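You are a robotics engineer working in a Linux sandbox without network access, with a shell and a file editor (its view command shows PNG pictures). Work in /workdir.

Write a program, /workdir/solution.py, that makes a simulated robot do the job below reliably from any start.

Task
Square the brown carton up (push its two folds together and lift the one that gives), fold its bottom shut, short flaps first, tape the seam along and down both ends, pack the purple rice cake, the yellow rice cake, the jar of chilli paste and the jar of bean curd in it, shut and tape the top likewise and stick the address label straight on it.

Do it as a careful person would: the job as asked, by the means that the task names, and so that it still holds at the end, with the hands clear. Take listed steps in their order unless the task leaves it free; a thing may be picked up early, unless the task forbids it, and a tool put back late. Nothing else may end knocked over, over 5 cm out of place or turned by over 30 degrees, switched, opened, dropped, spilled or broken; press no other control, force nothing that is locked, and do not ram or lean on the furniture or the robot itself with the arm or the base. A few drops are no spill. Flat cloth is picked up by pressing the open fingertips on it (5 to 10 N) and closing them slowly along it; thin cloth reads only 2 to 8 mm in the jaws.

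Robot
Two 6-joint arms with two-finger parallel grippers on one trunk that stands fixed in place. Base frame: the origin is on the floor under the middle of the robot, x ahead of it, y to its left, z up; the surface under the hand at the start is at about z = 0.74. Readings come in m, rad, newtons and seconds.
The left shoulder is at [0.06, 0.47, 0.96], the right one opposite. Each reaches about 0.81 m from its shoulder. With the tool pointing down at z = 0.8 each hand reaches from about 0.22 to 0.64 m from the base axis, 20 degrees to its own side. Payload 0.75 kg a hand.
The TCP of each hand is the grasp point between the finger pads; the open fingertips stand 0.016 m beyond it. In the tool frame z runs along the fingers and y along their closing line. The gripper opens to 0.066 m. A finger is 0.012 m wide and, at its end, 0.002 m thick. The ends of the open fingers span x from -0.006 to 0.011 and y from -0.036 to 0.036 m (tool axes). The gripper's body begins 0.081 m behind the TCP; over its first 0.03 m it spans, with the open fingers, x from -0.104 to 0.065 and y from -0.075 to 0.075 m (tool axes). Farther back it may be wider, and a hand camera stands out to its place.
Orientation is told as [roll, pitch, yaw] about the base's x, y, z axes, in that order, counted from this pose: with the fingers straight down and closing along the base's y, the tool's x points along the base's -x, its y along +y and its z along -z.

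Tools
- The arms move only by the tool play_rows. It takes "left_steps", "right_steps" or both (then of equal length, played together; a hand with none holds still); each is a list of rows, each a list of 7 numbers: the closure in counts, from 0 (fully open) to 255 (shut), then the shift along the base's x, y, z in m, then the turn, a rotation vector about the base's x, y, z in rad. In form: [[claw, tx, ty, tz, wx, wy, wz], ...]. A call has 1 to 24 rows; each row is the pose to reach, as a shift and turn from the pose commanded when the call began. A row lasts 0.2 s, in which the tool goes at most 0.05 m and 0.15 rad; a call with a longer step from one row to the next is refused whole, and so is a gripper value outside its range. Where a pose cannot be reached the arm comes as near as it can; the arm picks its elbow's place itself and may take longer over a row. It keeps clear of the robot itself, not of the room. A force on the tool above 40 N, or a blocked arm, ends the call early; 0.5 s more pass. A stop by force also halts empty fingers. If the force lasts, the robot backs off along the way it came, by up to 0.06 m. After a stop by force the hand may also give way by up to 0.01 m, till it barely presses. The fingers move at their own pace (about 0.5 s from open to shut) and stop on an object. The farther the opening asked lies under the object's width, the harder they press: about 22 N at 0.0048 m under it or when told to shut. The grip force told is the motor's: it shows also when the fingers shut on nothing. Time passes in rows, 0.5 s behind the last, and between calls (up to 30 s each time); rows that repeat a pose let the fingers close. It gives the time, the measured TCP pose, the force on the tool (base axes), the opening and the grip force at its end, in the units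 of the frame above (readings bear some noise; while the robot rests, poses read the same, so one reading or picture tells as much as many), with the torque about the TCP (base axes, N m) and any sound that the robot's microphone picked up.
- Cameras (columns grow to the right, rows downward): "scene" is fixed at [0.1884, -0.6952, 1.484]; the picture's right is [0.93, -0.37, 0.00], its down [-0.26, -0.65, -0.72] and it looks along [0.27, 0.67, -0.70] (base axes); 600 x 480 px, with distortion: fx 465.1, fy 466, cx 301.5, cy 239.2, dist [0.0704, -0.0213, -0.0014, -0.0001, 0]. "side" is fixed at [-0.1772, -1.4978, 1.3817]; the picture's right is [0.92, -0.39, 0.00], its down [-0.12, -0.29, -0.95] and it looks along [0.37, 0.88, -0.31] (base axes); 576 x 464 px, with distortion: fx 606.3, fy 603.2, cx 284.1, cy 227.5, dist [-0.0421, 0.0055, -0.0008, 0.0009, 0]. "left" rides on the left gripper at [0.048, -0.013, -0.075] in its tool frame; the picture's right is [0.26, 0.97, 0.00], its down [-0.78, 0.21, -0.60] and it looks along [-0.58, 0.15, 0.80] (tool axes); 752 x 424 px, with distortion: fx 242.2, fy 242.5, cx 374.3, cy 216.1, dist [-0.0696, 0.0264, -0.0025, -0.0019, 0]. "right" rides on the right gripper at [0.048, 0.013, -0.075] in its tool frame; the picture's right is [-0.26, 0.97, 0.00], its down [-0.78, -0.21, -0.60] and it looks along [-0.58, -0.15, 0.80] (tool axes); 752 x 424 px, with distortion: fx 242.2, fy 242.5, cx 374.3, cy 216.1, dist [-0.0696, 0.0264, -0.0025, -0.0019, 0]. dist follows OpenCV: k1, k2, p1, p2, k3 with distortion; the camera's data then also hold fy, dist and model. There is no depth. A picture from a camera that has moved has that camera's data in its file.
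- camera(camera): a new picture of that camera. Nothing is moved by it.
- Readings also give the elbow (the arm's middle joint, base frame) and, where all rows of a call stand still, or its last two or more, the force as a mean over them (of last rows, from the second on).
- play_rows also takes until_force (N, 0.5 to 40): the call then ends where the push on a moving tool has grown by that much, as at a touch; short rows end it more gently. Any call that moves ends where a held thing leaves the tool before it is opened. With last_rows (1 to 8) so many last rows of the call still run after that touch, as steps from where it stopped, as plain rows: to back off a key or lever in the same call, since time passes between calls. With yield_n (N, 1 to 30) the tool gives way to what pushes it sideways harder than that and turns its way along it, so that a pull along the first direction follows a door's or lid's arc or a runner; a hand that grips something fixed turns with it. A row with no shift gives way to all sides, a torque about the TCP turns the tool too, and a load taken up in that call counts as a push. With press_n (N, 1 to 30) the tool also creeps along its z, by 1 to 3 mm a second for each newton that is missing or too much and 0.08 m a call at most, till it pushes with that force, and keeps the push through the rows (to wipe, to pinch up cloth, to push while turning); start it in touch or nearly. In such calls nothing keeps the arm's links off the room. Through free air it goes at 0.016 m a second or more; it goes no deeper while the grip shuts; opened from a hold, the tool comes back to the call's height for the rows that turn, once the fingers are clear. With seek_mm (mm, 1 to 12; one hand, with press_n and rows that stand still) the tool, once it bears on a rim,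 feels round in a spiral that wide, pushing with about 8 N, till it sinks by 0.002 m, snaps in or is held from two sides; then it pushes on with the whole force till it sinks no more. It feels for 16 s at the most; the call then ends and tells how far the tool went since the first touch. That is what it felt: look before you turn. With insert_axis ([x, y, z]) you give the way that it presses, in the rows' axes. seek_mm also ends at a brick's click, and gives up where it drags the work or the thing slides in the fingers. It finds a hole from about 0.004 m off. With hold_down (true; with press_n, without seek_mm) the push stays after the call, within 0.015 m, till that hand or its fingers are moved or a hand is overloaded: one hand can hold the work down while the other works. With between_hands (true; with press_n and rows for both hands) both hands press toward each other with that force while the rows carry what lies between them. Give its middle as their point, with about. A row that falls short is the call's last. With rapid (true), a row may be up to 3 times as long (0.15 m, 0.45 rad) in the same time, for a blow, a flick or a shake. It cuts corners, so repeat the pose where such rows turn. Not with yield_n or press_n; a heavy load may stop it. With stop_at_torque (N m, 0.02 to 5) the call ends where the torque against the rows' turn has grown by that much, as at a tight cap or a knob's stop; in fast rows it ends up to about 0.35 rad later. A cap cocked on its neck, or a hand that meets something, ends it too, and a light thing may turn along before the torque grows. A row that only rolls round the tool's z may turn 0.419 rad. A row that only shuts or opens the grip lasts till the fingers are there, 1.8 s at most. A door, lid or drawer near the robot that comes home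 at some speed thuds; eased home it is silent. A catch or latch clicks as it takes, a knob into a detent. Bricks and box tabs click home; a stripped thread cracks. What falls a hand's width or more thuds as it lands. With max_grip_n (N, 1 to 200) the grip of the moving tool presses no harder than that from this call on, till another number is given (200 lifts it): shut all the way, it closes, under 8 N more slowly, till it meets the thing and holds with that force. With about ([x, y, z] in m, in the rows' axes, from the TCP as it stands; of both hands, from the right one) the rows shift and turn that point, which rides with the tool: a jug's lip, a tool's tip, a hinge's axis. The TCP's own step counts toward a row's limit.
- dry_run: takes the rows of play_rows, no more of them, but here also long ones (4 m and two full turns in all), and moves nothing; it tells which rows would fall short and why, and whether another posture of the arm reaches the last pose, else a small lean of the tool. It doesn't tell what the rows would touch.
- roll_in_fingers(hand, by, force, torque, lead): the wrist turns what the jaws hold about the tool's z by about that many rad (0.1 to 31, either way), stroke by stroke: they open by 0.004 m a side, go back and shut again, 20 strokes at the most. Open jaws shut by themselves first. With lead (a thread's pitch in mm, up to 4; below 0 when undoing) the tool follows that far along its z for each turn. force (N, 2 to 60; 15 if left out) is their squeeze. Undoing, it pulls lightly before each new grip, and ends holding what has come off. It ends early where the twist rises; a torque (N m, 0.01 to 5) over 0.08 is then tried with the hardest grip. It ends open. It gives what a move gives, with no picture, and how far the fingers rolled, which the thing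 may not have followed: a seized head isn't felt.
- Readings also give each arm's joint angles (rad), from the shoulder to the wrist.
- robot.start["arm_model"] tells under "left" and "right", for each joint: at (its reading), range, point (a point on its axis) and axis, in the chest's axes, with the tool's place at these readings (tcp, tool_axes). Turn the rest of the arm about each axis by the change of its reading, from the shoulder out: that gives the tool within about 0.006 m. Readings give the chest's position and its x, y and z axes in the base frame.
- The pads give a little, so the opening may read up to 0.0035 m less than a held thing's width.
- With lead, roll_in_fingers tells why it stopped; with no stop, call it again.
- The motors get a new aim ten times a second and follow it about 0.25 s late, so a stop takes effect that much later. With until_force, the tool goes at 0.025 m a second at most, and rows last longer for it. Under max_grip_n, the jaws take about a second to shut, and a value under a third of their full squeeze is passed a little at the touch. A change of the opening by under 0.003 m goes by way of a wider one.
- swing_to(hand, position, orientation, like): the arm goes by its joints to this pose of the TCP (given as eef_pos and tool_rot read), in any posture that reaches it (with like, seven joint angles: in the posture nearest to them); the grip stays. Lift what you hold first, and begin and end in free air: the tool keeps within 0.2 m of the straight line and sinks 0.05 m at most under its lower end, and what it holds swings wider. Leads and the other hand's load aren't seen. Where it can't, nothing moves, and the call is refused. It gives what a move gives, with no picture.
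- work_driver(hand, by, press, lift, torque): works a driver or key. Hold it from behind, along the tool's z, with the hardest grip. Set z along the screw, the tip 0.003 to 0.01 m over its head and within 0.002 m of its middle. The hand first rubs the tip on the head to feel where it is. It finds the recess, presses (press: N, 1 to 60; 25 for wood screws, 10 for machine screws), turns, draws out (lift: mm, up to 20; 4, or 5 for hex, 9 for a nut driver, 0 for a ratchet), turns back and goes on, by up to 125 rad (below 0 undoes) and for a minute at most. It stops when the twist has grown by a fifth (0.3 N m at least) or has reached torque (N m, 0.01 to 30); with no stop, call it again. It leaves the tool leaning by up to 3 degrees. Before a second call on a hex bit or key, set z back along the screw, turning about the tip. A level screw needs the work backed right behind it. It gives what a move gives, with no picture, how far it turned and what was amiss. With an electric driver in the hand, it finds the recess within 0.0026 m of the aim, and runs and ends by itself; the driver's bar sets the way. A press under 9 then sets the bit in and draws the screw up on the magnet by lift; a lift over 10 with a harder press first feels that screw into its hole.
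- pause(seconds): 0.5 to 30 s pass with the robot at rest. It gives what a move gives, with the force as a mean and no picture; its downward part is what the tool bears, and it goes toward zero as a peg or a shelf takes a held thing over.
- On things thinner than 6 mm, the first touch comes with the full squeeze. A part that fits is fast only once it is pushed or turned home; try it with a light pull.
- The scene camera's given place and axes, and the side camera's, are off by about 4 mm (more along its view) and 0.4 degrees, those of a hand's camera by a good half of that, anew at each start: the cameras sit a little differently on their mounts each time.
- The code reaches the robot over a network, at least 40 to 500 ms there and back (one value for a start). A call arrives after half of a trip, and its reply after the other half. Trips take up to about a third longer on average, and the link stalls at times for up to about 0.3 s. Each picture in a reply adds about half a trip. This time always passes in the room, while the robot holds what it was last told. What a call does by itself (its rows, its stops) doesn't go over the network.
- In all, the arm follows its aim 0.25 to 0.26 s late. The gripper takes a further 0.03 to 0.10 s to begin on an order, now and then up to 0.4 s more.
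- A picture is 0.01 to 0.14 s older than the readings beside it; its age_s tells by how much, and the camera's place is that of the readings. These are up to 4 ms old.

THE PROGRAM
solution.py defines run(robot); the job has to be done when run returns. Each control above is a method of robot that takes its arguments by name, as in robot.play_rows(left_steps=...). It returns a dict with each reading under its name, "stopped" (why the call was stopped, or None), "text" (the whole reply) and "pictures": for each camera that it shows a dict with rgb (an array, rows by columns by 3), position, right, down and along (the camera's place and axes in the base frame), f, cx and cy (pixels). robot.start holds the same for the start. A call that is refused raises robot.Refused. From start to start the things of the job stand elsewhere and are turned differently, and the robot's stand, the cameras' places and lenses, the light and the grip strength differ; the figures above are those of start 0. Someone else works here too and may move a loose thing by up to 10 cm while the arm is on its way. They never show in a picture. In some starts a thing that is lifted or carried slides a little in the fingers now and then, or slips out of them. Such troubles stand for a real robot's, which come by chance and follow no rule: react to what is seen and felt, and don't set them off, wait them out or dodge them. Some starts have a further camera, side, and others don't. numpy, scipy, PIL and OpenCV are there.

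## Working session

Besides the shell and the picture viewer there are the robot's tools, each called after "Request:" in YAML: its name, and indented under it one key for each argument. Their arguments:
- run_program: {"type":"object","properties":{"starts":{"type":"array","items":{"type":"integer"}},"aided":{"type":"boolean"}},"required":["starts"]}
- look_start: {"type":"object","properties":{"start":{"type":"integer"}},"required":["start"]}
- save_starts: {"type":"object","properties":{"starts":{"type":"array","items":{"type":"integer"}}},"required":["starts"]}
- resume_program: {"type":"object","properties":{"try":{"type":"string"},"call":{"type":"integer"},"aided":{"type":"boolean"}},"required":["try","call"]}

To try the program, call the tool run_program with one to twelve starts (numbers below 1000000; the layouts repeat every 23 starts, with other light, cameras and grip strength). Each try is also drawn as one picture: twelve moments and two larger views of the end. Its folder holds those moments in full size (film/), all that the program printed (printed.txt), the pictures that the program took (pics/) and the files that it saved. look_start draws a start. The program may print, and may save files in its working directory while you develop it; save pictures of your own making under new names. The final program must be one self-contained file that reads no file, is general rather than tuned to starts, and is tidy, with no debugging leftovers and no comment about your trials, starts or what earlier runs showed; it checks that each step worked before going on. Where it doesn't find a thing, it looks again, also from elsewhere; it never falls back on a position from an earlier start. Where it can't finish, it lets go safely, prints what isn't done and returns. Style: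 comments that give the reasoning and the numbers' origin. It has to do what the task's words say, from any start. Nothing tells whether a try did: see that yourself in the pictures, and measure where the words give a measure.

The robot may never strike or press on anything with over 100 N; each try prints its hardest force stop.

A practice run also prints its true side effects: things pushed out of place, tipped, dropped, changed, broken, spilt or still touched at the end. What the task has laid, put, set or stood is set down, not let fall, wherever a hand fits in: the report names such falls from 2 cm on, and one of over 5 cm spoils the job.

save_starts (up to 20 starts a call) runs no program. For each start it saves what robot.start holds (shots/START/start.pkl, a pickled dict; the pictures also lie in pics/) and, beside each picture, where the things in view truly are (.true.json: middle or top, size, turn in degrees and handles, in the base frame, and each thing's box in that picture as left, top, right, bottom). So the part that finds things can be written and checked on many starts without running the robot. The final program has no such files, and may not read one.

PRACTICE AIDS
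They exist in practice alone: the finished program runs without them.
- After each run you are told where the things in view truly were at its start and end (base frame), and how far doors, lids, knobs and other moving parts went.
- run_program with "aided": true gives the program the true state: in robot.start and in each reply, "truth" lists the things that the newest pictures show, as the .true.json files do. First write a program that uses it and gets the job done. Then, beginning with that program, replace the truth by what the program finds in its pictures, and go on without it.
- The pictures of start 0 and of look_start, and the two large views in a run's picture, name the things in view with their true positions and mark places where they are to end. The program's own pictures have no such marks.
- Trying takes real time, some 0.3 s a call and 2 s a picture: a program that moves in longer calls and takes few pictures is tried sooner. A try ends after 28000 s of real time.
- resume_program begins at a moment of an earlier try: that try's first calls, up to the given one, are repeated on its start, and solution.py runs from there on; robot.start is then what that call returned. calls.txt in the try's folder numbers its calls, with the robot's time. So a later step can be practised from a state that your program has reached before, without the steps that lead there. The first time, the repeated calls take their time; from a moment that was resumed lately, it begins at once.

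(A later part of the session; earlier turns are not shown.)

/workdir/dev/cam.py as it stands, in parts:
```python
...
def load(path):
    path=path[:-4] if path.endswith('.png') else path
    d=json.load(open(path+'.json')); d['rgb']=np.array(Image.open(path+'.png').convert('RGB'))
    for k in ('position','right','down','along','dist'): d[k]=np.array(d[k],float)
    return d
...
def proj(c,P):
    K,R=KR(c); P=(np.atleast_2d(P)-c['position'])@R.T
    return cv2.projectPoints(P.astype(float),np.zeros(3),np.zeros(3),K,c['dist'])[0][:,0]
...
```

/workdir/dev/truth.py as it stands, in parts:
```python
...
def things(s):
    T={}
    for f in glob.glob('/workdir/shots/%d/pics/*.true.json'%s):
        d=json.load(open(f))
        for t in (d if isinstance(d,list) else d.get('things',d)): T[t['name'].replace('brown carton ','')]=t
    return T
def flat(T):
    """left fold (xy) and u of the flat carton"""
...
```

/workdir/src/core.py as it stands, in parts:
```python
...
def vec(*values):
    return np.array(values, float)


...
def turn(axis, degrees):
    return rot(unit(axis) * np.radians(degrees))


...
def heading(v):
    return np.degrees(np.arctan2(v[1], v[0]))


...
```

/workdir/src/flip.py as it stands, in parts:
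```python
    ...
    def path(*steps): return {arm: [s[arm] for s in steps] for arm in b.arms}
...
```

```bash
cd /workdir; cat src/square.py src/flip.py dev/dbg.py solution.py; cat dev/res.sh dev/last.sh dev/pr.sh dev/truth.py
```

```text
from core import *
TABLE = 0.74
LENGTH, WIDTH, HEIGHT, FLAP, BOARD = 0.24, 0.17, 0.111, 0.086, 0.0035
CORNER = vec(-0.006, 0, 0.016)

def crack(b, L, u, rise=0.0055):
    left, right = b.arms
    Rf = L + u * (LENGTH + WIDTH)
    RL, RR = frame(lean(u, 12), -u), frame(lean(-u, 15), u)
    b.go({left: [Way(L - u * 0.012 + Z * h, RL, CORNER, gap=0.03) for h in (0.1, 0.01)],
          right: [Way(Rf + u * 0.012 + Z * h, RR, CORNER, gap=0.03) for h in (0.1, 0.01)]})
    b.touch({left: -Z, right: -Z}, 0.03); b.state('table')
    z0 = right.point(CORNER)[2]
    b.go({right: Way(right.goal.at * vec(1, 1, 0) + Z * (z0 + rise), RR, CORNER)}, within=0.001); b.state('raised')
    b.move({left: left.goal.moved(push=-Z * 3)})
    for _ in range(15):
        b.move({left: left.goal.moved(u * 0.003), right: right.goal.moved(-u * 0.003)})
        lag = (left.goal.at - left.point(CORNER) + right.point(CORNER) - right.goal.at) @ u
        if right.force @ u > 4 and lag > 0.01: break
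    b.state('closed')
    A, B = left.point(CORNER), right.point(CORNER)
    span = np.linalg.norm(A - B); print('span', span, B[2] - z0)
    for F, h in ((7, 0), (9, 0.02), (14, 0.035), (19, 0.045)):
        b.move({left: Way(A, RL, CORNER, u * F - Z * 4), right: Way(B + Z * h - u * h * h / 0.5, RR, CORNER, -u * F)}, step=0.01)
        b.state(F); print(np.linalg.norm(left.point(CORNER) - right.point(CORNER)) - span)
    return A, B

HEEL = vec(0.006, 0, 0.016)

def raise_up(b, A, B, u):
    left, right = b.arms
    RR = right.goal.R
    heel = left.point(HEEL) + Z * 0.001
    pivot = B - u * WIDTH - Z * 0.006

    def stop(theta, slide):
        tilt = np.interp(theta, [40, 80], [12, 50])
        back = 0.012 * (cos_sin(12)[0] - cos_sin(tilt)[0])
        return Way(heel + u * (slide + back), frame(lean(u, tilt), -u), HEEL, u * 4)

    def fold(theta, slide, hold, drive=1.5):
        c, s = cos_sin(theta); radial, along = u * c + Z * s, Z * c - u * s
        return Way(pivot + u * slide + radial * WIDTH, RR, CORNER, along * drive - radial * hold)

    for theta, slide in ((28, 0), (40, 0.0), (48, 0.04), (56, 0.08), (66, 0.10), (76, 0.10), (88, 0.10)):
        b.move({left: stop(theta, slide), right: fold(theta, slide, 4)}, step=0.01); b.state(theta)
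    b.look('side'); b.angles()
    slide = (left.point(HEEL) - left.goal.at) @ u + 0.10
    b.move({right: fold(92, slide, 7)})
    b.go({left: [left.goal.moved(-u * 0.02 + Z * 0.01, push=Z * 0), left.goal.moved(-u * 0.07 + Z * 0.08, push=Z * 0),
                 Way(left.goal.at - u * 0.19 + Z * 0.17, frame(lean(u, 40), -u), HEEL)]})
    b.move({right: [fold(theta, slide, hold) for theta, hold in ((100, 7), (110, 5), (120, 4), (128, 3), (132, 2.5))]}, step=0.01)
    b.state(132)
    b.touch({right: -Z}, 0.03); b.state('limit')
    b.look('side'); b.angles('over')
    pivot = right.point(CORNER) - u * slide - (u * cos_sin(135)[0] + Z * cos_sin(135)[1]) * WIDTH
    print('pivot', pivot + u * slide)
    b.move({right: [fold(theta, slide, 2, 0.5) for theta in (125, 115, 105, 95, 89)]}, step=0.01); b.state(89)
    b.go({right: right.goal.moved(Z * 0.03 + u * 0.01, push=Z * 0)})
    b.look('side'); b.angles('released')
    return (pivot + u * (slide - LENGTH / 2)) * vec(1, 1, 0) + Z * TABLE
from square import *

def clamp_axes(arm, u, roll, slope=42):
    c, s = cos_sin(roll)
    n = -Z * c - np.cross(Z, u) * s
    c, s = cos_sin(slope)
    return frame(u * arm.side * c + n * s, -n)

def tip_over(b, centre, u, extents, end, end_u, first=-40):
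    """extents: how far the carton reaches from the grip: down, ahead (which comes to lie down)"""
    below, ahead = extents
    def ways(at, u, roll, out, force):
        return {arm: Way(at - u * arm.side * (LENGTH / 2 + BOARD + out), clamp_axes(arm, u, roll), HEEL, u * arm.side * force, FULL_OPENING) for arm in b.arms}
    def path(*steps): return {arm: [s[arm] for s in steps] for arm in b.arms}
    for arm, way in ways(centre + Z * 0.09, u, first, 0.06, 0).items():
        b.go_by_joints(arm, way)
    b.go(path(ways(centre, u, first, 0.025, 0), ways(centre, u, first, 0.008, 0)), within=0.002); b.state('near')
    b.move(path(ways(centre, u, first, 0, 0), ways(centre, u, first, 0, 7)), step=0.005); b.state('clamped')
    out = ((b.right.point(HEEL) - b.left.point(HEEL)) @ u - LENGTH) / 2 - BOARD; print('out', out)
    steps = []
    for t in np.linspace(0, 1, 10):
        c, s = cos_sin(90 * t)
        at = (centre + (end - centre) * t) * vec(1, 1, 0) + Z * (TABLE + below * c + ahead * s + 0.018)
        steps.append(ways(at, unit(u + (end_u - u) * t), first + 90 * t, out, 7))
    b.move(path(*steps[:5]), step=0.012, swing=0.07); b.state('mid'); b.look('side'); b.angles()
    b.move(path(*steps[5:]), step=0.012, swing=0.07); b.state('turned'); b.look('side'); b.angles()
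    down = end * vec(1, 1, 0) + Z * (TABLE + ahead)
    b.move(ways(down, end_u, first + 90, out, 7), step=0.006); b.state('down')
    b.move(path(ways(down, end_u, first + 90, out, 0), ways(down, end_u, first + 90, 0.03, 0)), step=0.008)
    b.look('side'); b.angles()
"""development helpers: Robot with truth and printing"""
import sys; sys.path.insert(0,'/workdir/src')
from core import *
import pickle, os
np.set_printoptions(precision=3, suppress=True, linewidth=200)
class Dev(Robot):
    def __init__(self, robot):
        self.truth={}; self.t=0
        resumed='left_eef_pos' not in robot.start or robot.start['time']>0
        if 'left_eef_pos' not in robot.start:
            robot.start=dict(robot.pause(seconds=0.5))
        Robot.__init__(self, robot); self.take(robot.start); self.t=robot.start['time']
        if resumed: self.restore()
        else: self.states={}
    def take(self,r):
        for t in r.get('truth') or []: self.truth[t['name'].replace('brown carton ','')]=t
    def read(self,r): Robot.read(self,r); self.t=r['time']; self.text=r['text']
    def report(self,r): print('   !',r['time'],(r['stopped'] or 'short')[:70])
    def look(self,*cams):
        self.truth={}
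        for cam in cams:
            r=self.robot.camera(camera=cam); self.take(r)
        return r['pictures'][cam]
    def state(self,tag=''):
        print(tag,'t=%.1f'%self.t,' | '.join('%s p%s e%s F%s w%.1f'%(a.name[0],a.point(a.goal.point),np.round((a.point(a.goal.point)-a.goal.at)*1e3).astype(int),np.round(a.force).astype(int),a.width*1e3) for a in self.arms))
    def angles(self,tag=''):
        t=self.truth
        print(tag,' '.join('%s=%.0f'%(''.join(w[0] for w in k.split()),v['now']) for k,v in sorted(t.items()) if 'now' in v),[(t[k]['centre'],t[k]['yaw'],t[k]['tilt']) for k in ('brown carton','red tape gun') if k in t])
    def mark(self,name,**extra):
        """save the program's state so that a resumed run can go on from the last call"""
        print('MARK',name,'t=%.1f'%self.t)
        self.states[name]=(self.t,[dict(a.__dict__) for a in self.arms],extra); pickle.dump(self.states,open('states.pkl','wb'))
    def restore(self):
        run,name=open('/workdir/dev/resume.txt').read().split()[:2]
        self.states=pickle.load(open('/workdir/%s/states.pkl'%run,'rb')); t,arms,self.extra=self.states[name]
        for a,d in zip(self.arms,arms): a.__dict__.update(d)
import sys; sys.path.insert(0,'/workdir/dev')
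from dbg import *
from flip import *
def run(robot):
    b=Dev(robot)
    c=b.truth['brown carton']; u=turn(Z,c['yaw'])@X
    A,B=crack(b,vec(*c['centre'][:2],0.74)-u*0.12,u)
    C=raise_up(b,A,B,u); print(C); b.look('scene','side'); b.mark('squared',c=b.truth['brown carton'])
    c=b.truth['brown carton']; u=turn(Z,c['yaw'])@X
    tip_over(b,vec(*c['centre'][:2],0.8285),u,(0.0885,0.1415),vec(0.40,-0.11,0),-Y); b.look('scene','side'); print(b.truth); b.mark('upside')
#!/bin/bash
# res.sh RUNNUMBER MARK -> writes resume.txt, prints the call to resume from
d=$(cd /workdir; ls -d runs/$1_* | head -1); echo "$d $2" > /workdir/dev/resume.txt
python3 - <<P
import sys,pickle; sys.path.insert(0,'/workdir/src')
t=pickle.load(open('/workdir/$d/states.pkl','rb'))['$2'][0]
c=[l.split() for l in open('/workdir/$d/calls.txt') if l[0].isdigit()]
c=[l for l in c if l[3]!='camera']
print('$d', min(c,key=lambda l:abs(float(l[1])-t))[:4], t)
P
#!/bin/bash
# usage: last.sh N [montage args]  -> montage of the last N pictures of the newest run
d=$(ls -d /workdir/runs/* | sort -t/ -k4 -n | tail -1); n=$1; shift
/workdir/dev/m.py -g 0.75 "$@" $(ls $d/pics/*.png | sort -V | grep -v '/000_' | tail -$n)
#!/bin/bash
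d=$(ls -d /workdir/runs/* | sort -t/ -k4 -n | tail -1); echo $d; cut -c1-${1:-220} $d/printed.txt
import json,glob,numpy as np
def things(s):
    T={}
    for f in glob.glob('/workdir/shots/%d/pics/*.true.json'%s):
        d=json.load(open(f))
        for t in (d if isinstance(d,list) else d.get('things',d)): T[t['name'].replace('brown carton ','')]=t
    return T
def flat(T):
    """left fold (xy) and u of the flat carton"""
    for k,off in (('brown carton',0.12),('back wall',0.29),('left wall',0.085),('right wall',0.325)):
        if k in T:
            t=T[k]
            if 'yaw' in t: a=np.radians(t['yaw']); u=np.array([np.cos(a),np.sin(a)])
            else: u=np.array([-t['axis'][1],t['axis'][0]]); u=u/np.linalg.norm(u)
            return np.array(t['centre'][:2])-u*off,u
```

View /workdir/start0/pics/000_scene.png

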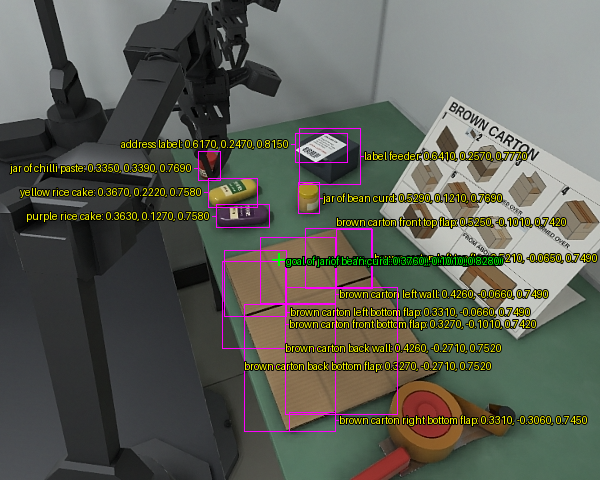

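View /workdir/start0/pics/000_side.png

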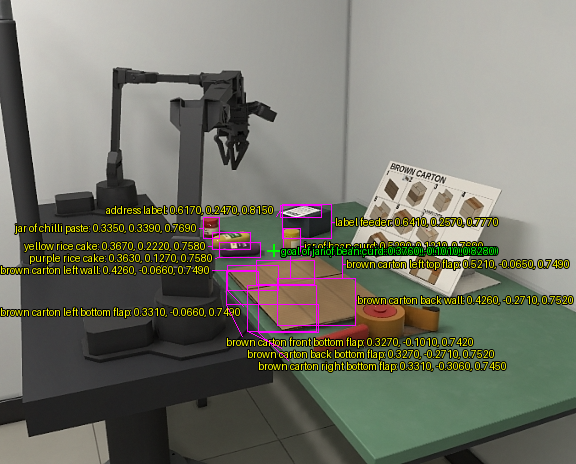

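```bash
cd /workdir; ls runs; ls runs/024*/ runs/024*/pics runs/023*/; cat runs/024*/printed.txt | cut -c1-260 | head -40; cat shots/0/pics/000_scene.true.json | python3 -c "
import json,sys
d=json.load(sys.stdin)
for t in (d if isinstance(d,list) else d.get('things',d)): print(t)"
```

```text
003_start0
004_start2
005_start0
006_start16
007_start16
008_start16
009_start16
010_start16
011_start16
012_start16
013_start16
014_start16
015_start16
016_start16
017_start16
018_start16
019_start16
020_start16
020_start2
021_start16
022_start16
023_start16
024_start16
runs/023_start16/:
calls.txt
film.png
printed.txt
solution.py
states.pkl

runs/024_start16/:
calls.txt
film
film.png
pics
printed.txt
solution.py
states.pkl

runs/024_start16/pics:
000_left.json
000_left.png
000_right.json
000_right.png
000_scene.json
000_scene.png
000_side.json
000_side.png
040_side.json
040_side.png
056_side.json
056_side.png
060_side.json
060_side.png
061_scene.json
061_scene.png
062_side.json
062_side.png
075_side.json
075_side.png
078_side.json
078_side.png
081_side.json
081_side.png
082_scene.json
082_scene.png
083_side.json
083_side.png
table t=10.2 l p[0.408 0.118 0.741] e[-2  1  0] F[0 0 4] w29.7 | r p[ 0.408 -0.316  0.745] e[-2  1  0] F[1 1 1] w30.0
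raised t=13.3 l p[0.407 0.118 0.742] e[-3  1  0] F[1 0 2] w29.7 | r p[ 0.41  -0.318  0.751] e[ 0 -1  0] F[ 1 -1  0] w30.0
closed t=21.2 l p[0.42  0.103 0.741] e[10 13  0] F[-2  8  6] w30.0 | r p[ 0.412 -0.299  0.75 ] e[ 2 -9 -1] F[-3 -6  1] w30.0
span 0.4013185839878655 0.004950422717225456
7 t=22.2 l p[0.42  0.102 0.741] e[ 0 -1  0] F[1 6 6] w30.0 | r p[ 0.411 -0.299  0.749] e[-1  0 -1] F[ 0 -7  0] w30.0
-0.0002600353358093166
9 t=23.4 l p[0.42  0.102 0.741] e[ 0 -1  0] F[1 7 5] w30.1 | r p[ 0.411 -0.298  0.769] e[-1  0 -1] F[-1 -9 -2] w30.0
-0.0010727261040130998
14 t=24.3 l p[0.42  0.101 0.741] e[ 0 -1  0] F[ 0 13  4] w29.9 | r p[ 0.412 -0.296  0.786] e[0 0 1] F[ -1 -14  -1] w29.8
-0.0010963874460068745
19 t=25.3 l p[0.42  0.101 0.741] e[ 0 -1  0] F[ 2 18  4] w30.0 | r p[ 0.412 -0.295  0.795] e[0 0 0] F[ -2 -20  -1] w29.8
-0.0014983463679141829
28 t=26.7 l p[0.422 0.115 0.739] e[ 1  2 -1] F[ 0  7 -1] w30.0 | r p[ 0.416 -0.289  0.821] e[  3 -10  -2] F[-1 -8 -1] w29.9
40 t=28.1 l p[0.425 0.119 0.739] e[ 5  6 -1] F[-2  9  4] w30.0 | r p[ 0.416 -0.278  0.85 ] e[  4 -19  -3] F[  0 -14   1] w30.2
48 t=29.5 l p[0.438 0.099 0.739] e[18 26 -1] F[-6 19 10] w29.5 | r p[ 0.414 -0.293  0.868] e[  1 -10  -2] F[ 2 -6  0] w30.1
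56 t=30.9 l p[0.45  0.069 0.738] e[30 37 -1] F[-8 27 14] w29.4 | r p[ 0.415 -0.318  0.883] e[  3 -14  -2] F[  3 -10   2] w30.0
66 t=31.9 l p[0.455 0.05  0.738] e[35 39 -2] F[-1 26 12] w30.2 | r p[ 0.422 -0.33   0.9  ] e[  9 -32   1] F[ -3 -22   7] w30.1
76 t=33.1 l p[0.415 0.008 0.738] e[-6 -1 -2] F[0 2 0] w30.1 | r p[ 0.41  -0.271  0.906] e[-2 -1 -3] F[-3 -4  2] w30.1
88 t=34.5 l p[0.415 0.006 0.738] e[-5 -3 -2] F[2 1 1] w30.1 | r p[ 0.41  -0.236  0.909] e[-2 -1 -5] F[-3 -2  0] w30.0
 btf=0 bw=86 ftf=0 lbf=-0 ltf=-0 lw=94 rbf=-0 rtf=-0 rw=94 [([0.407, -0.121, 0.748], -89.0, 2)]
132 t=41.2 l p[0.417 0.204 0.906] e[-3  5 -3] F[ 2  0 -1] w30.1 | r p[ 0.415 -0.123  0.866] e[ 3 -5 -4] F[-2 -2  1] w30.0
limit t=49.3 l p[0.418 0.205 0.907] e[-3  5 -2] F[ 2  0 -1] w30.1 | r p[ 0.412 -0.122  0.835] e[-1 -3 -5] F[1 0 3] w30.0
over bbf=0 btf=0 bw=151 fbf=1 lbf=0 lw=29 rbf=-0 rtf=-0 rw=29 [([0.424, -0.003, 0.742], -86.0, 0)]
pivot [ 0.412 -0.242  0.715]
89 t=52.8 l p[0.418 0.205 0.908] e[-3  5 -2] F[ 1 -1 -1] w30.1 | r p[ 0.407 -0.245  0.881] e[-4 -1 -4] F[2 2 0] w30.0
released bbf=0 btf=0 bw=152 lw=28 rbf=-0 rtf=-0 rw=28 [([0.424, -0.003, 0.742], -86.0, 0), ([0.424, -0.427, 0.769], 10.0, 0)]
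[ 0.412 -0.122  0.74 ]
MARK squared t=53.8
near t=70.5 l p[0.416 0.127 0.829] e[ 1 -1  1] F[ 2 -1 -1] w65.9 | r p[ 0.433 -0.133  0.828] e[0 1 0] F[ 0 -1 -1] w65.9
clamped t=72.0 l p[0.41  0.11  0.833] e[ -6 -11   4] F[-2  1  3] w65.9 | r p[ 0.421 -0.11   0.831] e[-11  17   2] F[-2 -1  2] w65.9
out -0.013802356570987672
mid t=75.4 l p[0.4   0.047 0.923] e[ -9 -12   6] F[-3  2  0] w65.9 | r p[ 0.408 -0.142  0.921] e[-10  18   4] F[-3 -1  1] w65.9
 bbf=0 btf=0 bw=163 lbf=0 ltf=0 lw=17 rbf=-0 rtf=-0 rw=17 [([0.426, 0.01, 0.742], -87.0, 0)]
turned t=79.1 l p[ 0.39  -0.011  0.906] e[-10 -10   7] F[-4  3  1] w65.9 | r p[ 0.396 -0.202  0.903] e[-4 17  3] F[-2  0  0] w65.9
 bbf=0 btf=0 bw=163 fbf=1 lbf=0 lw=17 rbf=-0 rtf=-0 rw=17 [([0.426, 0.01, 0.742], -87.0, 0)]
down t=80.7 l p[ 0.39  -0.011  0.888] e[-10 -10   6] F[ 1 -1  0] w65.9 | r p[ 0.396 -0.203  0.885] e[-4 17  4] F[0 0 1] w65.9
 bbf=0 bw=163 fbf=1 lbf=0 ltf=0 lw=17 rbf=-0 rw=17 [([0.426, 0.01, 0.742], -87.0, 0), ([0.424, -0.427, 0.769], 10.0, 0)]
{'brown carton': {'name': 'brown carton', 'centre': [0.426, 0.01, 0.742], 'size': [0.24, 0.111, 0.004], 'yaw': -87.0, 'tilt': 0, 'foot_top_z': [0.74, 0.743]}, 'purple rice cake': {'name': 'purple rice cake', 'centre': [0.335, 0.185, 0.758], 'size': [0.05, 0.12
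MARK upside t=82.9
{'name': 'brown carton', 'centre': [0.426, -0.101, 0.742], 'size': [0.24, 0.111, 0.004], 'yaw': -90.0, 'tilt': 0, 'foot_top_z': [0.74, 0.743]}
{'name': 'purple rice cake', 'centre': [0.363, 0.127, 0.758], 'size': [0.05, 0.123, 0.036], 'yaw': -103.0, 'tilt': 0, 'foot_top_z': [0.74, 0.776], 'box': [216, 204, 269, 227]}
{'name': 'brown carton inside', 'top': [0.376, -0.101, 0.828], 'size': [0.228, 0.158], 'yaw': -90.0}
{'name': 'yellow rice cake', 'centre': [0.367, 0.222, 0.758], 'size': [0.05, 0.123, 0.036], 'yaw': -82.0, 'tilt': 0, 'foot_top_z': [0.74, 0.776], 'box': [208, 178, 257, 207]}
{'name': 'jar of chilli paste', 'centre': [0.335, 0.339, 0.769], 'size': [0.052, 0.052, 0.058], 'yaw': -65.0, 'tilt': 0, 'foot_top_z': [0.74, 0.798], 'box': [198, 151, 220, 180]}
{'name': 'jar of bean curd', 'centre': [0.529, 0.121, 0.769], 'size': [0.052, 0.052, 0.058], 'yaw': 94.0, 'tilt': 0, 'foot_top_z': [0.74, 0.798], 'box': [298, 182, 319, 213]}
{'name': 'address label', 'centre': [0.617, 0.247, 0.815], 'size': [0.076, 0.114, 0.0], 'yaw': -68.0, 'tilt': 0, 'foot_top_z': [0.814, 0.816], 'box': [295, 133, 347, 162]}
{'name': 'brown carton left bottom flap', 'centre': [0.331, -0.066, 0.749], 'handles': [[0.296, -0.093, 0.75]], 'moves': 'turns', 'axis': [0.0, -1.0, 0.03], 'pivot': [0.374, -0.066, 0.749], 'now': 0.0, 'shut_open': [90.0, 0.0], 'box': [224, 250, 286, 316]}
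{'name': 'brown carton front bottom flap', 'centre': [0.327, -0.101, 0.742], 'handles': [[0.292, -0.062, 0.742]], 'moves': 'turns', 'axis': [0.0, 1.0, 0.0], 'pivot': [0.37, -0.101, 0.742], 'now': 0.0, 'shut_open': [90.0, 0.0], 'box': [222, 261, 285, 348]}
{'name': 'label feeder', 'centre': [0.641, 0.257, 0.777], 'size': [0.12, 0.118, 0.075], 'yaw': -68.0, 'tilt': 0, 'foot_top_z': [0.74, 0.815], 'box': [299, 128, 360, 184]}
{'name': 'brown carton left wall', 'centre': [0.426, -0.066, 0.749], 'moves': 'turns', 'axis': [-1.0, 0.0, 0.0], 'pivot': [0.426, -0.151, 0.75], 'now': 2.0, 'shut_open': [90.0, 0.0], 'box': [260, 237, 335, 303]}
{'name': 'brown carton back bottom flap', 'centre': [0.327, -0.271, 0.752], 'handles': [[0.292, -0.31, 0.752]], 'moves': 'turns', 'axis': [0.0, -1.0, 0.0], 'pivot': [0.37, -0.271, 0.752], 'now': 0.0, 'shut_open': [90.0, 0.0], 'box': [244, 304, 335, 431]}
{'name': 'brown carton right bottom flap', 'centre': [0.331, -0.306, 0.745], 'handles': [[0.296, -0.279, 0.744]], 'moves': 'turns', 'axis': [0.0, 1.0, -0.03], 'pivot': [0.374, -0.306, 0.745], 'now': -0.0, 'shut_open': [90.0, 0.0], 'box': [289, 412, 335, 431]}
{'name': 'brown carton back wall', 'centre': [0.426, -0.271, 0.752], 'moves': 'turns', 'axis': [-1.0, 0.0, 0.0], 'pivot': [0.426, -0.391, 0.75], 'now': 178.0, 'shut_open': [90.0, 0.0], 'box': [285, 287, 397, 414]}
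{'name': 'brown carton left top flap', 'centre': [0.521, -0.065, 0.749], 'handles': [[0.555, -0.065, 0.749]], 'moves': 'turns', 'axis': [0.0, 1.0, -0.03], 'pivot': [0.477, -0.066, 0.749], 'now': 0.0, 'shut_open': [90.0, 0.0], 'box': [305, 228, 371, 288]}
{'name': 'brown carton front top flap', 'centre': [0.525, -0.101, 0.742], 'handles': [[0.559, -0.101, 0.742]], 'moves': 'turns', 'axis': [0.0, -1.0, 0.0], 'pivot': [0.481, -0.101, 0.742], 'now': 0.0, 'shut_open': [90.0, 0.0], 'box': [336, 229, 372, 288]}
```

```bash
cd /workdir; cat dev/cam.py dev/m.py; cat shots/0/pics/000_left.json; echo; python3 - <<'E'
import json
for c in ('left','right'):
  d=json.load(open('/workdir/shots/0/pics/000_%s.true.json'%c))
  for t in (d if isinstance(d,list) else d.get('things',d)): print(c,t['name'],t.get('box'))
E
dev/m.py -c 2 shots/0/pics/000_left.png shots/0/pics/000_right.png shots/3/pics/000_left.png shots/3/pics/000_right.png
```

```text
import json, numpy as np, cv2
from PIL import Image
def load(path):
    path=path[:-4] if path.endswith('.png') else path
    d=json.load(open(path+'.json')); d['rgb']=np.array(Image.open(path+'.png').convert('RGB'))
    for k in ('position','right','down','along','dist'): d[k]=np.array(d[k],float)
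    return d
def KR(c):
    return np.array([[c['f'],0,c['cx']],[0,c['fy'],c['cy']],[0,0,1]]), np.array([c['right'],c['down'],c['along']])
def proj(c,P):
    K,R=KR(c); P=(np.atleast_2d(P)-c['position'])@R.T
    return cv2.projectPoints(P.astype(float),np.zeros(3),np.zeros(3),K,c['dist'])[0][:,0]
def rays(c,uv):
    K,R=KR(c); n=cv2.undistortPoints(np.array(uv,float).reshape(-1,1,2),K,c['dist'])[:,0]
    return np.c_[n,np.ones(len(n))]@R
def onz(c,uv,z):
    d=rays(c,uv); return c['position']+d*((z-c['position'][2])/d[:,2])[:,None]
def ortho(c,x0,x1,y0,y1,z,res=0.001):
    xs=np.arange(x1,x0,-res); ys=np.arange(y1,y0,-res); Y,X=np.meshgrid(ys,xs)
    uv=proj(c,np.c_[X.ravel(),Y.ravel(),np.full(X.size,z)]).astype(np.float32).reshape(*X.shape,2)
    return cv2.remap(c['rgb'],uv[...,0],uv[...,1],cv2.INTER_CUBIC)
#!/usr/bin/env python3
"""montage: m.py [-c cols] [-s scale] [-r] [-k x0,y0,x1,y1] files... -> pics/t.png"""
import sys, os, argparse
from PIL import Image, ImageDraw
ap=argparse.ArgumentParser(); ap.add_argument('-c',type=int,default=2); ap.add_argument('-s',type=float,default=1); ap.add_argument('-r',action='store_true'); ap.add_argument('-k'); ap.add_argument('-g',type=float,default=1); ap.add_argument('-o',default='/workdir/pics/t.png'); ap.add_argument('f',nargs='+')
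a=ap.parse_args()
ims=[]
for f in a.f:
    im=Image.open(f).convert('RGB')
    if a.k: im=im.crop(tuple(int(x) for x in a.k.split(',')))
    if a.r and ('left' in f or 'right' in f): im=im.rotate(180)
    if a.g!=1: im=im.point(lambda v:int(255*(v/255)**a.g))
    im=im.resize((int(im.width*a.s),int(im.height*a.s)),Image.LANCZOS)
    ImageDraw.Draw(im).text((3,3),os.path.basename(f)[:-4],fill=(255,255,0)); ims.append(im)
w=max(i.width for i in ims); h=max(i.height for i in ims); c=min(a.c,len(ims)); r=-(-len(ims)//c)
W=Image.new('RGB',(w*c,h*r))
for k,im in enumerate(ims): W.paste(im,((k%c)*w,(k//c)*h))
W.save(a.o); print(W.size)
{"position": [0.382, 0.3257, 1.1121], "right": [-0.2555, 0.9667, 0.0131], "down": [0.7862, 0.1998, 0.5848], "along": [0.5627, 0.1597, -0.8111], "f": 242.2, "cx": 374.3, "cy": 216.1, "fy": 242.5, "dist": [-0.0696, 0.0264, -0.0025, -0.0019, 0], "model": "radial", "age_s": 0.049}
left brown carton [97, -8, 127, 66]
left purple rice cake [156, -4, 217, 38]
left brown carton inside None
left yellow rice cake [256, -2, 307, 65]
left jar of chilli paste [367, -2, 418, 27]
left jar of bean curd [170, 101, 231, 145]
left address label [260, 174, 317, 242]
left brown carton left bottom flap None
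left brown carton front bottom flap None
left label feeder [254, 171, 338, 254]
left brown carton left wall [-75, -37, 124, 63]
left brown carton back bottom flap None
left brown carton right bottom flap None
left brown carton back wall None
left brown carton left top flap [-64, 4, 143, 128]
left brown carton front top flap [-54, 48, 146, 130]
right brown carton None
right purple rice cake [502, 62, 560, 146]
right brown carton inside None
right yellow rice cake [571, 44, 623, 139]
right jar of chilli paste [668, -13, 809, 66]
right jar of bean curd None
right address label [571, 230, 626, 265]
right brown carton left bottom flap [344, 75, 455, 158]
right brown carton front bottom flap [304, 73, 450, 155]
right label feeder [556, 232, 634, 271]
right brown carton left wall [359, 131, 461, 207]
right brown carton back bottom flap [215, 106, 356, 187]
right brown carton right bottom flap None
right brown carton back wall [241, 155, 376, 226]
right brown carton left top flap [377, 186, 463, 239]
right brown carton front top flap [374, 207, 461, 238]
(1504, 848)
```

View /workdir/pics/t.png

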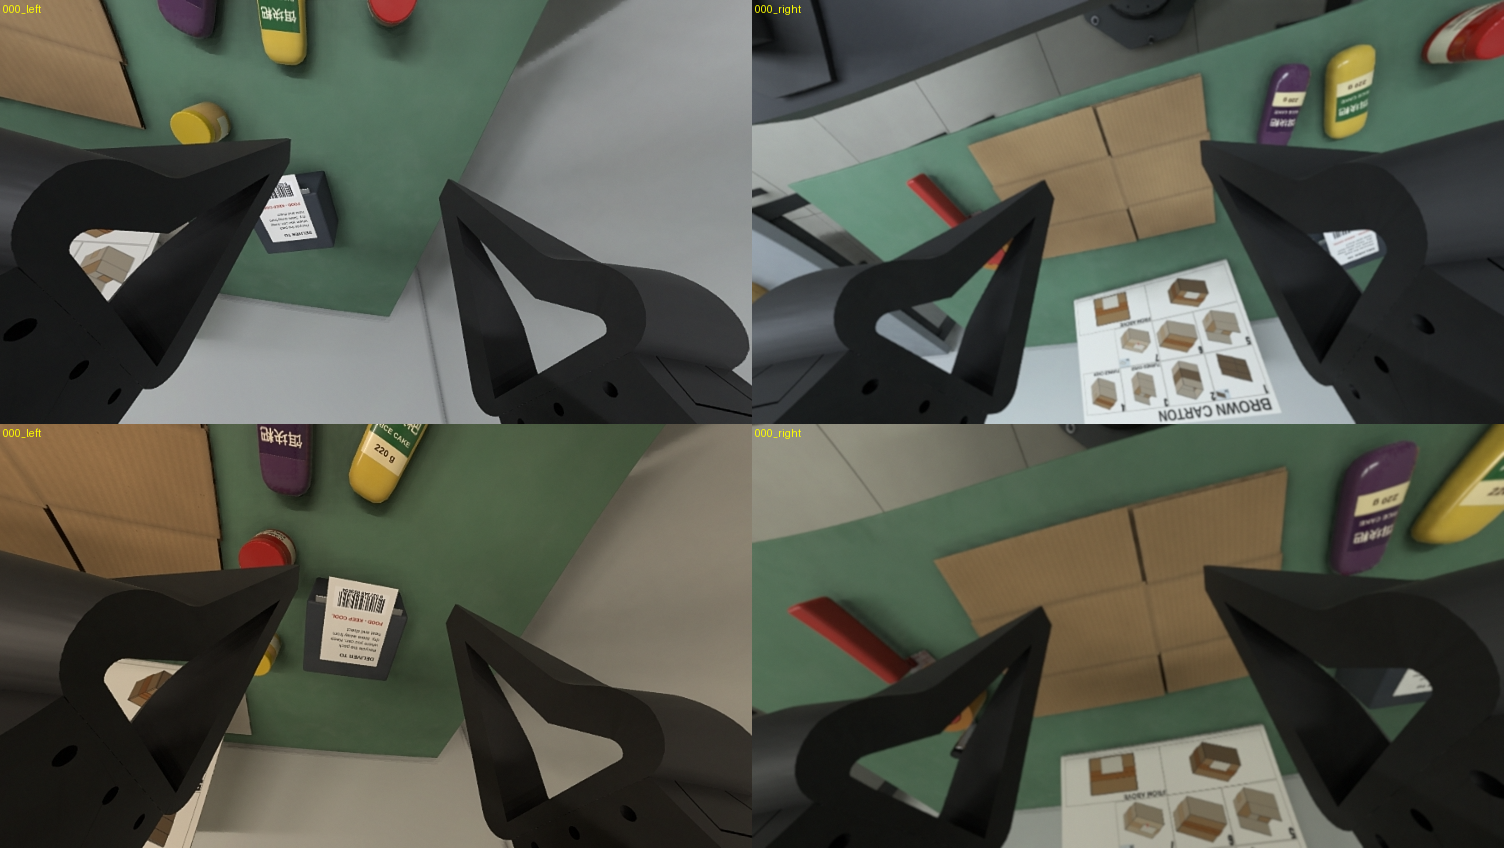

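```bash
cd /workdir; cat > dev/handerr.py <<'E'
import sys,json,pickle; sys.path[:0]=['/workdir/dev','/workdir/src']
from cam import *; from core import *
import itertools
np.set_printoptions(precision=1,suppress=True,linewidth=200)
def corners(t):
    R=turn(Z,t['yaw']); return np.array([vec(*t['centre'])+R@(vec(*t['size'])*vec(*s)/2) for s in itertools.product((-1,1),repeat=3)])
def fit(c,things):
    H,W=c['rgb'].shape[:2]
    T=[t for t in things if t.get('box') and 'size' in t and len(t['size'])==3 and t.get('tilt',0)<2 and t['name'] in('address label','label feeder','brown carton','purple rice cake','yellow rice cake') and min(t['box'])>-30 and t['box'][2]<W+30]
    def cc(x):
        d=dict(c); R=rot(x[:3]); d['position']=c['position']+x[3:]
        for k in('right','down','along'): d[k]=R@c[k]
        return d
    def res(x):
        d=cc(x); r=[]
        for t in T:
            uv=proj(d,corners(t)); r+=list(np.r_[uv.min(0),uv.max(0)]-t['box'])
        return np.r_[r,x[3:]*100]
    if len(T)<3: return None
    s=least_squares(res,np.zeros(6),loss='soft_l1'); return s.x,np.abs(s.fun).mean(),len(T),np.abs(res(np.zeros(6))).mean()
if __name__=='__main__':
  for s in range(14):
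    st=pickle.load(open('/workdir/shots/%d/start.pkl'%s,'rb'))
    for h in('left','right','scene'):
        c=load('/workdir/shots/%d/pics/000_%s'%(s,h)); d=json.load(open('/workdir/shots/%d/pics/000_%s.true.json'%(s,h))); d=d if isinstance(d,list) else d.get('things',d)
        f=fit(c,d)
        if f is None: continue
        x=f[0]
        if h=='scene': print(s,h,np.degrees(x[:3]),x[3:]*1e3,'res %.1f n%d was %.1f'%f[1:]); continue
        p=vec(*st[h+'_eef_pos']); tip=c['position']+x[3:]+rot(x[:3])@(p-c['position'])-p
        print(s,h,'rot',np.degrees(x[:3]),'cam',x[3:]*1e3,'tcp',tip*1e3,'res %.1f n%d was %.1f'%f[1:])
E
python3 dev/handerr.py
```

```text
0 left rot [-23.1  -6.   -3.8] cam [-80.8 189.7  -4.6] tcp [-73.3 156.4   2.2] res 16.9 n5 was 116.7
0 right rot [-3.2  6.4  1. ] cam [41.4 -4.5 64.9] tcp [32.9 -8.1 61. ] res 6.1 n4 was 8.2
0 scene [ 0.1 -0.7  1.2] [ -1.5 -25.2   7.6] res 1.5 n4 was 2.2
1 left rot [-5.   2.8 -7. ] cam [15.  55.5 11.3] tcp [12.  42.9  8.4] res 4.9 n5 was 13.5
1 scene [-16.2  -7.8  -6.8] [ -70.4  261.  -141. ] res 18.4 n4 was 22.9
2 left rot [-10.7   6.7  -0.5] cam [26.4 64.5  2.5] tcp [17.2 49.2 -3.7] res 5.5 n5 was 21.6
2 scene [-2.   1.3 -1.8] [ 1.2 49.9 45.6] res 4.4 n5 was 5.7
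3 left rot [-18.1   6.8  -1.3] cam [  3.4 120.1  74.4] tcp [-6.1 94.  69.3] res 14.8 n5 was 52.5
3 right rot [35.  13.9 14.6] cam [ 114.2 -150.1 -170.9] tcp [  91.2  -92.5 -170.3] res 12.4 n3 was 48.3
3 scene [-0.2 -1.   1. ] [ -0.1 -17.6   3.6] res 3.2 n4 was 3.5
4 left rot [-22.1  -0.   -9.5] cam [ -1.9 158.4  -8.2] tcp [ -2.8 121.3  -5.7] res 13.9 n5 was 81.4
4 scene [-4.6  1.1 -1.6] [-3.7 86.6 48.6] res 4.6 n5 was 6.2
5 left rot [-7.6 -1.2 -4.6] cam [ 5.3 48.6 16.7] tcp [ 7.3 34.8 16.8] res 4.2 n5 was 13.5
5 right rot [1.7 3.8 2.7] cam [ 16.5 -18.7  29. ] tcp [ 11.9 -14.3  25.7] res 9.9 n4 was 17.3
5 scene [-0.2 -1.1  0.9] [-2.5 -6.2  8.1] res 1.4 n4 was 2.1
6 left rot [-8.7  0.6 -3.8] cam [-4.7 74.   8.4] tcp [-5.1 59.2  6.9] res 4.6 n4 was 7.8
6 scene [ 0.  -0.5  0.8] [ -1.7 -24.7   7.4] res 2.1 n3 was 2.3
7 left rot [-16.8  -0.2  -4.7] cam [ -2.  150.5  43.1] tcp [ -1.7 123.9  43. ] res 10.4 n4 was 22.2
7 scene [ 0.2 -0.3  0.5] [  1.6 -13.9   2.8] res 2.2 n3 was 2.3
8 left rot [-18.5   5.8   4.6] cam [ 1.  88.8 32.4] tcp [-7.2 66.4 27.7] res 12.9 n5 was 61.4
8 right rot [0.1 3.5 0.4] cam [-3.9  7.4 69.3] tcp [-8.5  7.9 66.5] res 14.1 n4 was 31.7
8 scene [-0.3 -0.7  0.9] [ -3.  -14.3  14. ] res 1.8 n4 was 2.0
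9 left rot [-2.4  8.4 -1.4] cam [41.8  0.9 13.7] tcp [30.3 -3.5  7.2] res 5.7 n3 was 10.3
9 scene [ 0.9 -5.5  3.9] [-14.6 -52.9   5.9] res 6.8 n4 was 7.5
10 left rot [-32.5  17.8   0.2] cam [101.3 175.8  32.3] tcp [ 75.9 129.5  27.3] res 16.3 n5 was 133.1
10 right rot [16.9  8.4  5.2] cam [  55.1 -109.3  -62. ] tcp [ 43.4 -82.  -68.1] res 14.2 n3 was 23.7
10 scene [ 0.5  0.8 -1.1] [-4.7 -5.9  7.5] res 1.6 n4 was 1.7
11 scene [ 1.7  2.2 -0.2] [ -2.5 -70.5  10. ] res 3.4 n4 was 4.3
12 left rot [-18.6   0.8  -1.6] cam [ -0.7 146.9  14.4] tcp [ -1.8 120.5  13.6] res 9.6 n4 was 16.0
12 scene [ 0.2 -0.9  0.4] [ -1.4 -10.7   2.2] res 1.4 n3 was 2.3
13 left rot [-22.   -0.8  -0.5] cam [  9.7 134.7  28.8] tcp [ 10.8 104.8  30.1] res 9.3 n4 was 19.7
13 right rot [-6.6  4.3  7.2] cam [26.2 11.8 67.8] tcp [22.4  8.6 66.1] res 10.4 n4 was 29.7
13 scene [ 0.7 -0.2  0.7] [  1.5 -44.4  16.8] res 3.8 n4 was 4.3
```

```bash
cd /workdir; cat > dev/overlay.py <<'E'
import sys,json,pickle; sys.path[:0]=['/workdir/dev','/workdir/src']
from cam import *; from core import *; import truth as TR
from PIL import Image
def draw(im,c,P,col=(255,0,255)):
    P=np.array(P); pts=np.concatenate([np.linspace(a,b,12) for a,b in zip(P,np.roll(P,-1,0))])
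    ok=((pts-c['position'])@c['along']>0.05); uv=proj(c,pts[ok])
    if len(uv): cv2.polylines(im,[np.round(uv*16).astype(np.int32)],True,col,1,cv2.LINE_AA,4)
def rect(c,u,a,b):
    v=np.cross(Z,u); return [c+u*a*i/2+v*b*j/2 for i,j in((1,1),(1,-1),(-1,-1),(-1,1))]
if __name__=='__main__':
  out=[]
  for s in map(int,sys.argv[1:]):
    T=TR.things(s); L,u=TR.flat(T); u=np.r_[u,0]; L=np.r_[L,0.748]
    for h in('left','right'):
        c=load('/workdir/shots/%d/pics/000_%s'%(s,h)); im=c['rgb'].copy()
        draw(im,c,rect(L+u*0.205,u,0.41,0.283))
        t=T['address label']; draw(im,c,rect(vec(*t['centre']),turn(Z,t['yaw'])@X,0.076,0.114))
        out.append(im[:300])
  Image.fromarray(np.vstack([np.hstack(out[i:i+2]) for i in range(0,len(out),2)])).save('/workdir/pics/t.png')
E
python3 dev/overlay.py 0 3 5 8
```

```text
(no output)
```

View /workdir/pics/t.png

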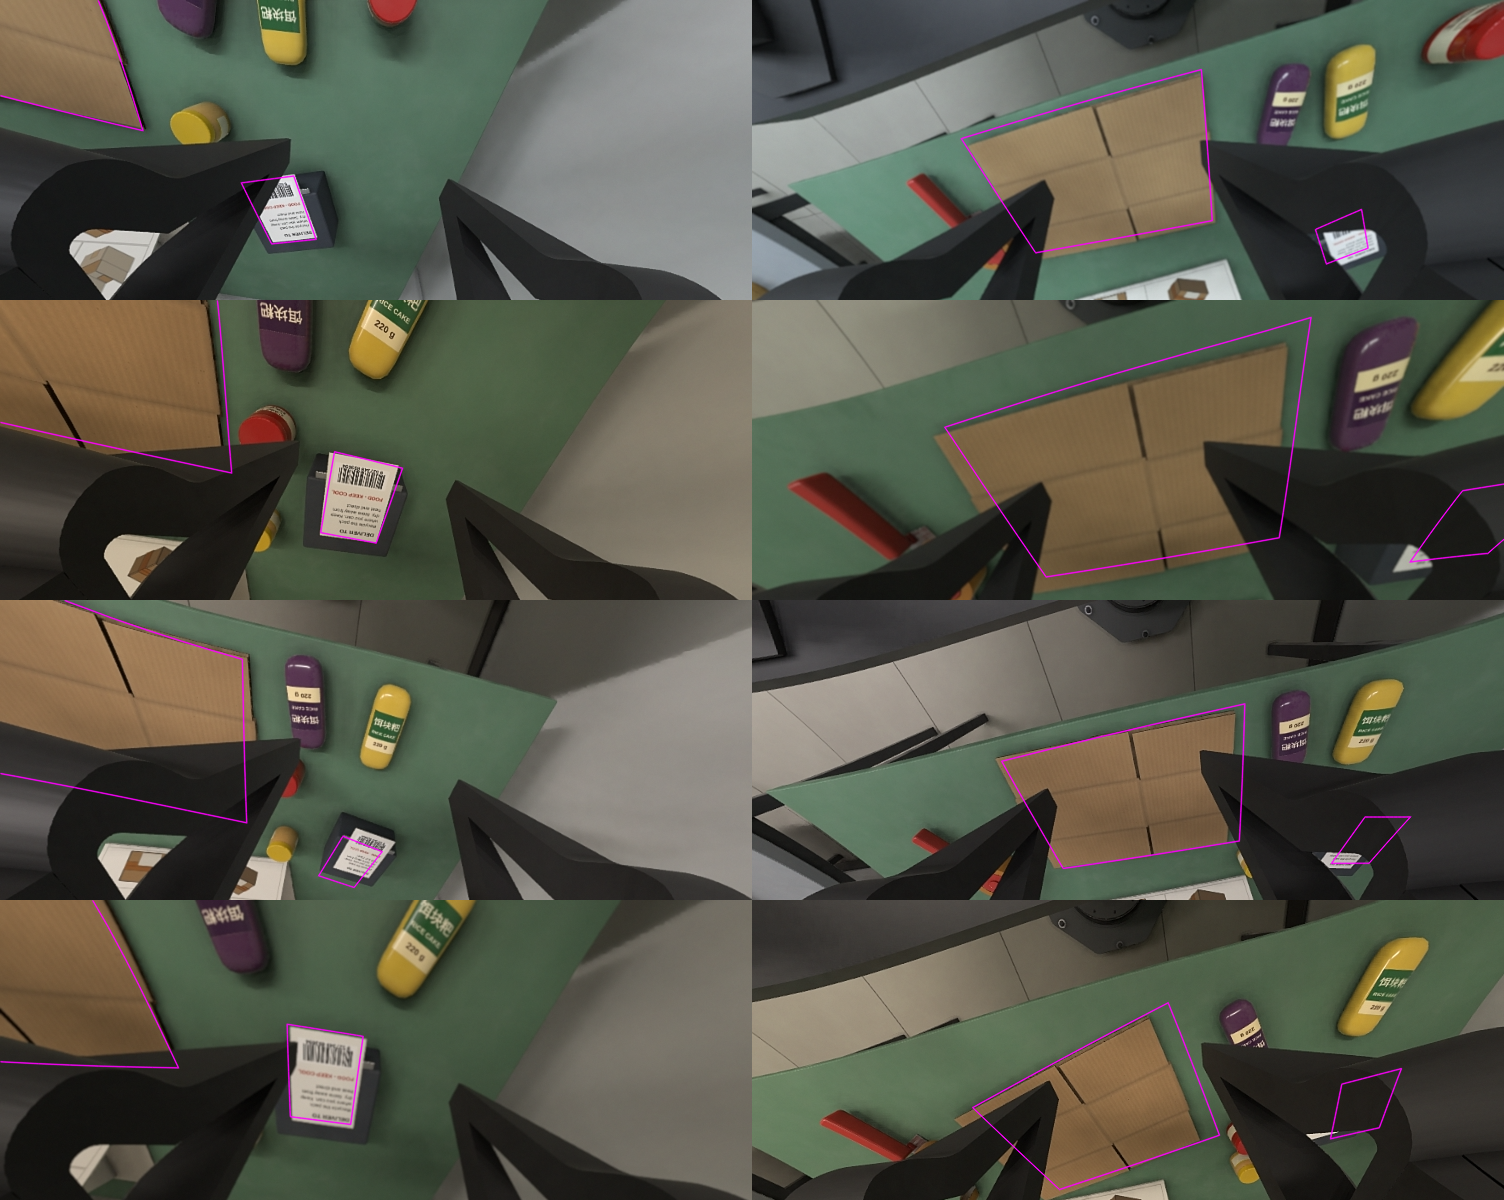

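```bash
cd /workdir; cat > dev/layouts.py <<'E'
import sys,json,pickle; sys.path[:0]=['/workdir/dev','/workdir/src']
from core import *; import truth as TR
from overlay import rect
from PIL import Image
S=300
def px(P): P=np.atleast_2d(P); return np.round(np.c_[(0.55-P[:,1])*S,(0.85-P[:,0])*S]*16).astype(np.int32)
def gun_polys(t):
    c=vec(*t['centre']); u=turn(Z,t['yaw'])@X; v=np.cross(Z,u)
    return c,u,v
tiles=[]
for s in range(23):
    T=TR.things(s); im=np.full((int(0.75*S),int(1.25*S),3),255,np.uint8)
    def poly(P,col): cv2.polylines(im,[px(np.array(P))],True,col,1,cv2.LINE_AA,4)
    L,u=TR.flat(T); u=np.r_[u,0]; L=np.r_[L,0]
    poly(rect(L+u*0.205,u,0.41,0.283),(160,100,0)); poly(rect(L+u*0.205,u,0.41,0.111),(160,100,0))
    for k,t in T.items():
        if k in('purple rice cake','yellow rice cake','label feeder','red tape gun','address label') or 'leaflet' in k:
            poly(rect(vec(*t['centre']),turn(Z,t['yaw'])@X,*t['size'][:2]),{'p':(150,0,200),'y':(200,180,0),'r':(255,0,0)}.get(k[0],(0,0,0)))
        if k.startswith('jar'): cv2.circle(im,tuple(px(t['centre'])[0]),int(0.026*S*16),(255,0,0) if 'chil' in k else (200,180,0),1,cv2.LINE_AA,4)
    poly(rect(vec(0.40,-0.11,0),-Y,0.24,0.17),(0,180,0))
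    cv2.putText(im,str(s),(5,20),0,0.6,(0,0,0)); im[-1]=0; im[:,-1]=0; tiles.append(im)
    print(s,L[:2].round(3),round(heading(u)),[k for k in T if 'flap' not in k and 'wall' not in k and k not in('purple rice cake','yellow rice cake','jar of chilli paste','jar of bean curd','address label','label feeder','inside','brown carton')], T.get('red tape gun',{}).get('centre'),T.get('red tape gun',{}).get('yaw'))
tiles.append(tiles[0]*0)
Image.fromarray(np.vstack([np.hstack(tiles[i:i+4]) for i in range(0,24,4)])).save('/workdir/pics/t.png')
E
python3 dev/layouts.py
```

```text
0 [0.426 0.019] -90 [] None None
1 [0.519 0.102] -104 [] None None
2 [0.391 0.048] -88 ['red tape gun'] [0.474, -0.486, 0.769] -4.0
3 [0.46  0.105] -90 [] None None
4 [0.292 0.086] -79 [] None None
5 [0.486 0.076] -91 [] None None
6 [0.487 0.011] -92 [] None None
7 [0.356 0.028] -92 [] None None
8 [0.459 0.031] -77 [] None None
9 [0.322 0.034] -75 [] None None
10 [0.288 0.068] -91 [] None None
11 [0.319 0.105] -72 [] None None
12 [0.255 0.038] -84 [] None None
13 [0.426 0.105] -83 [] None None
14 [0.382 0.02 ] -96 [] None None
15 [0.468 0.041] -100 [] None None
16 [0.41  0.105] -90 [] None None
17 [0.376 0.103] -89 [] None None
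18 [0.451 0.033] -93 [] None None
19 [0.389 0.054] -77 [] None None
20 [0.506 0.128] -106 [] None None
21 [0.449 0.034] -87 [] None None
22 [0.395 0.046] -76 [] None None
```

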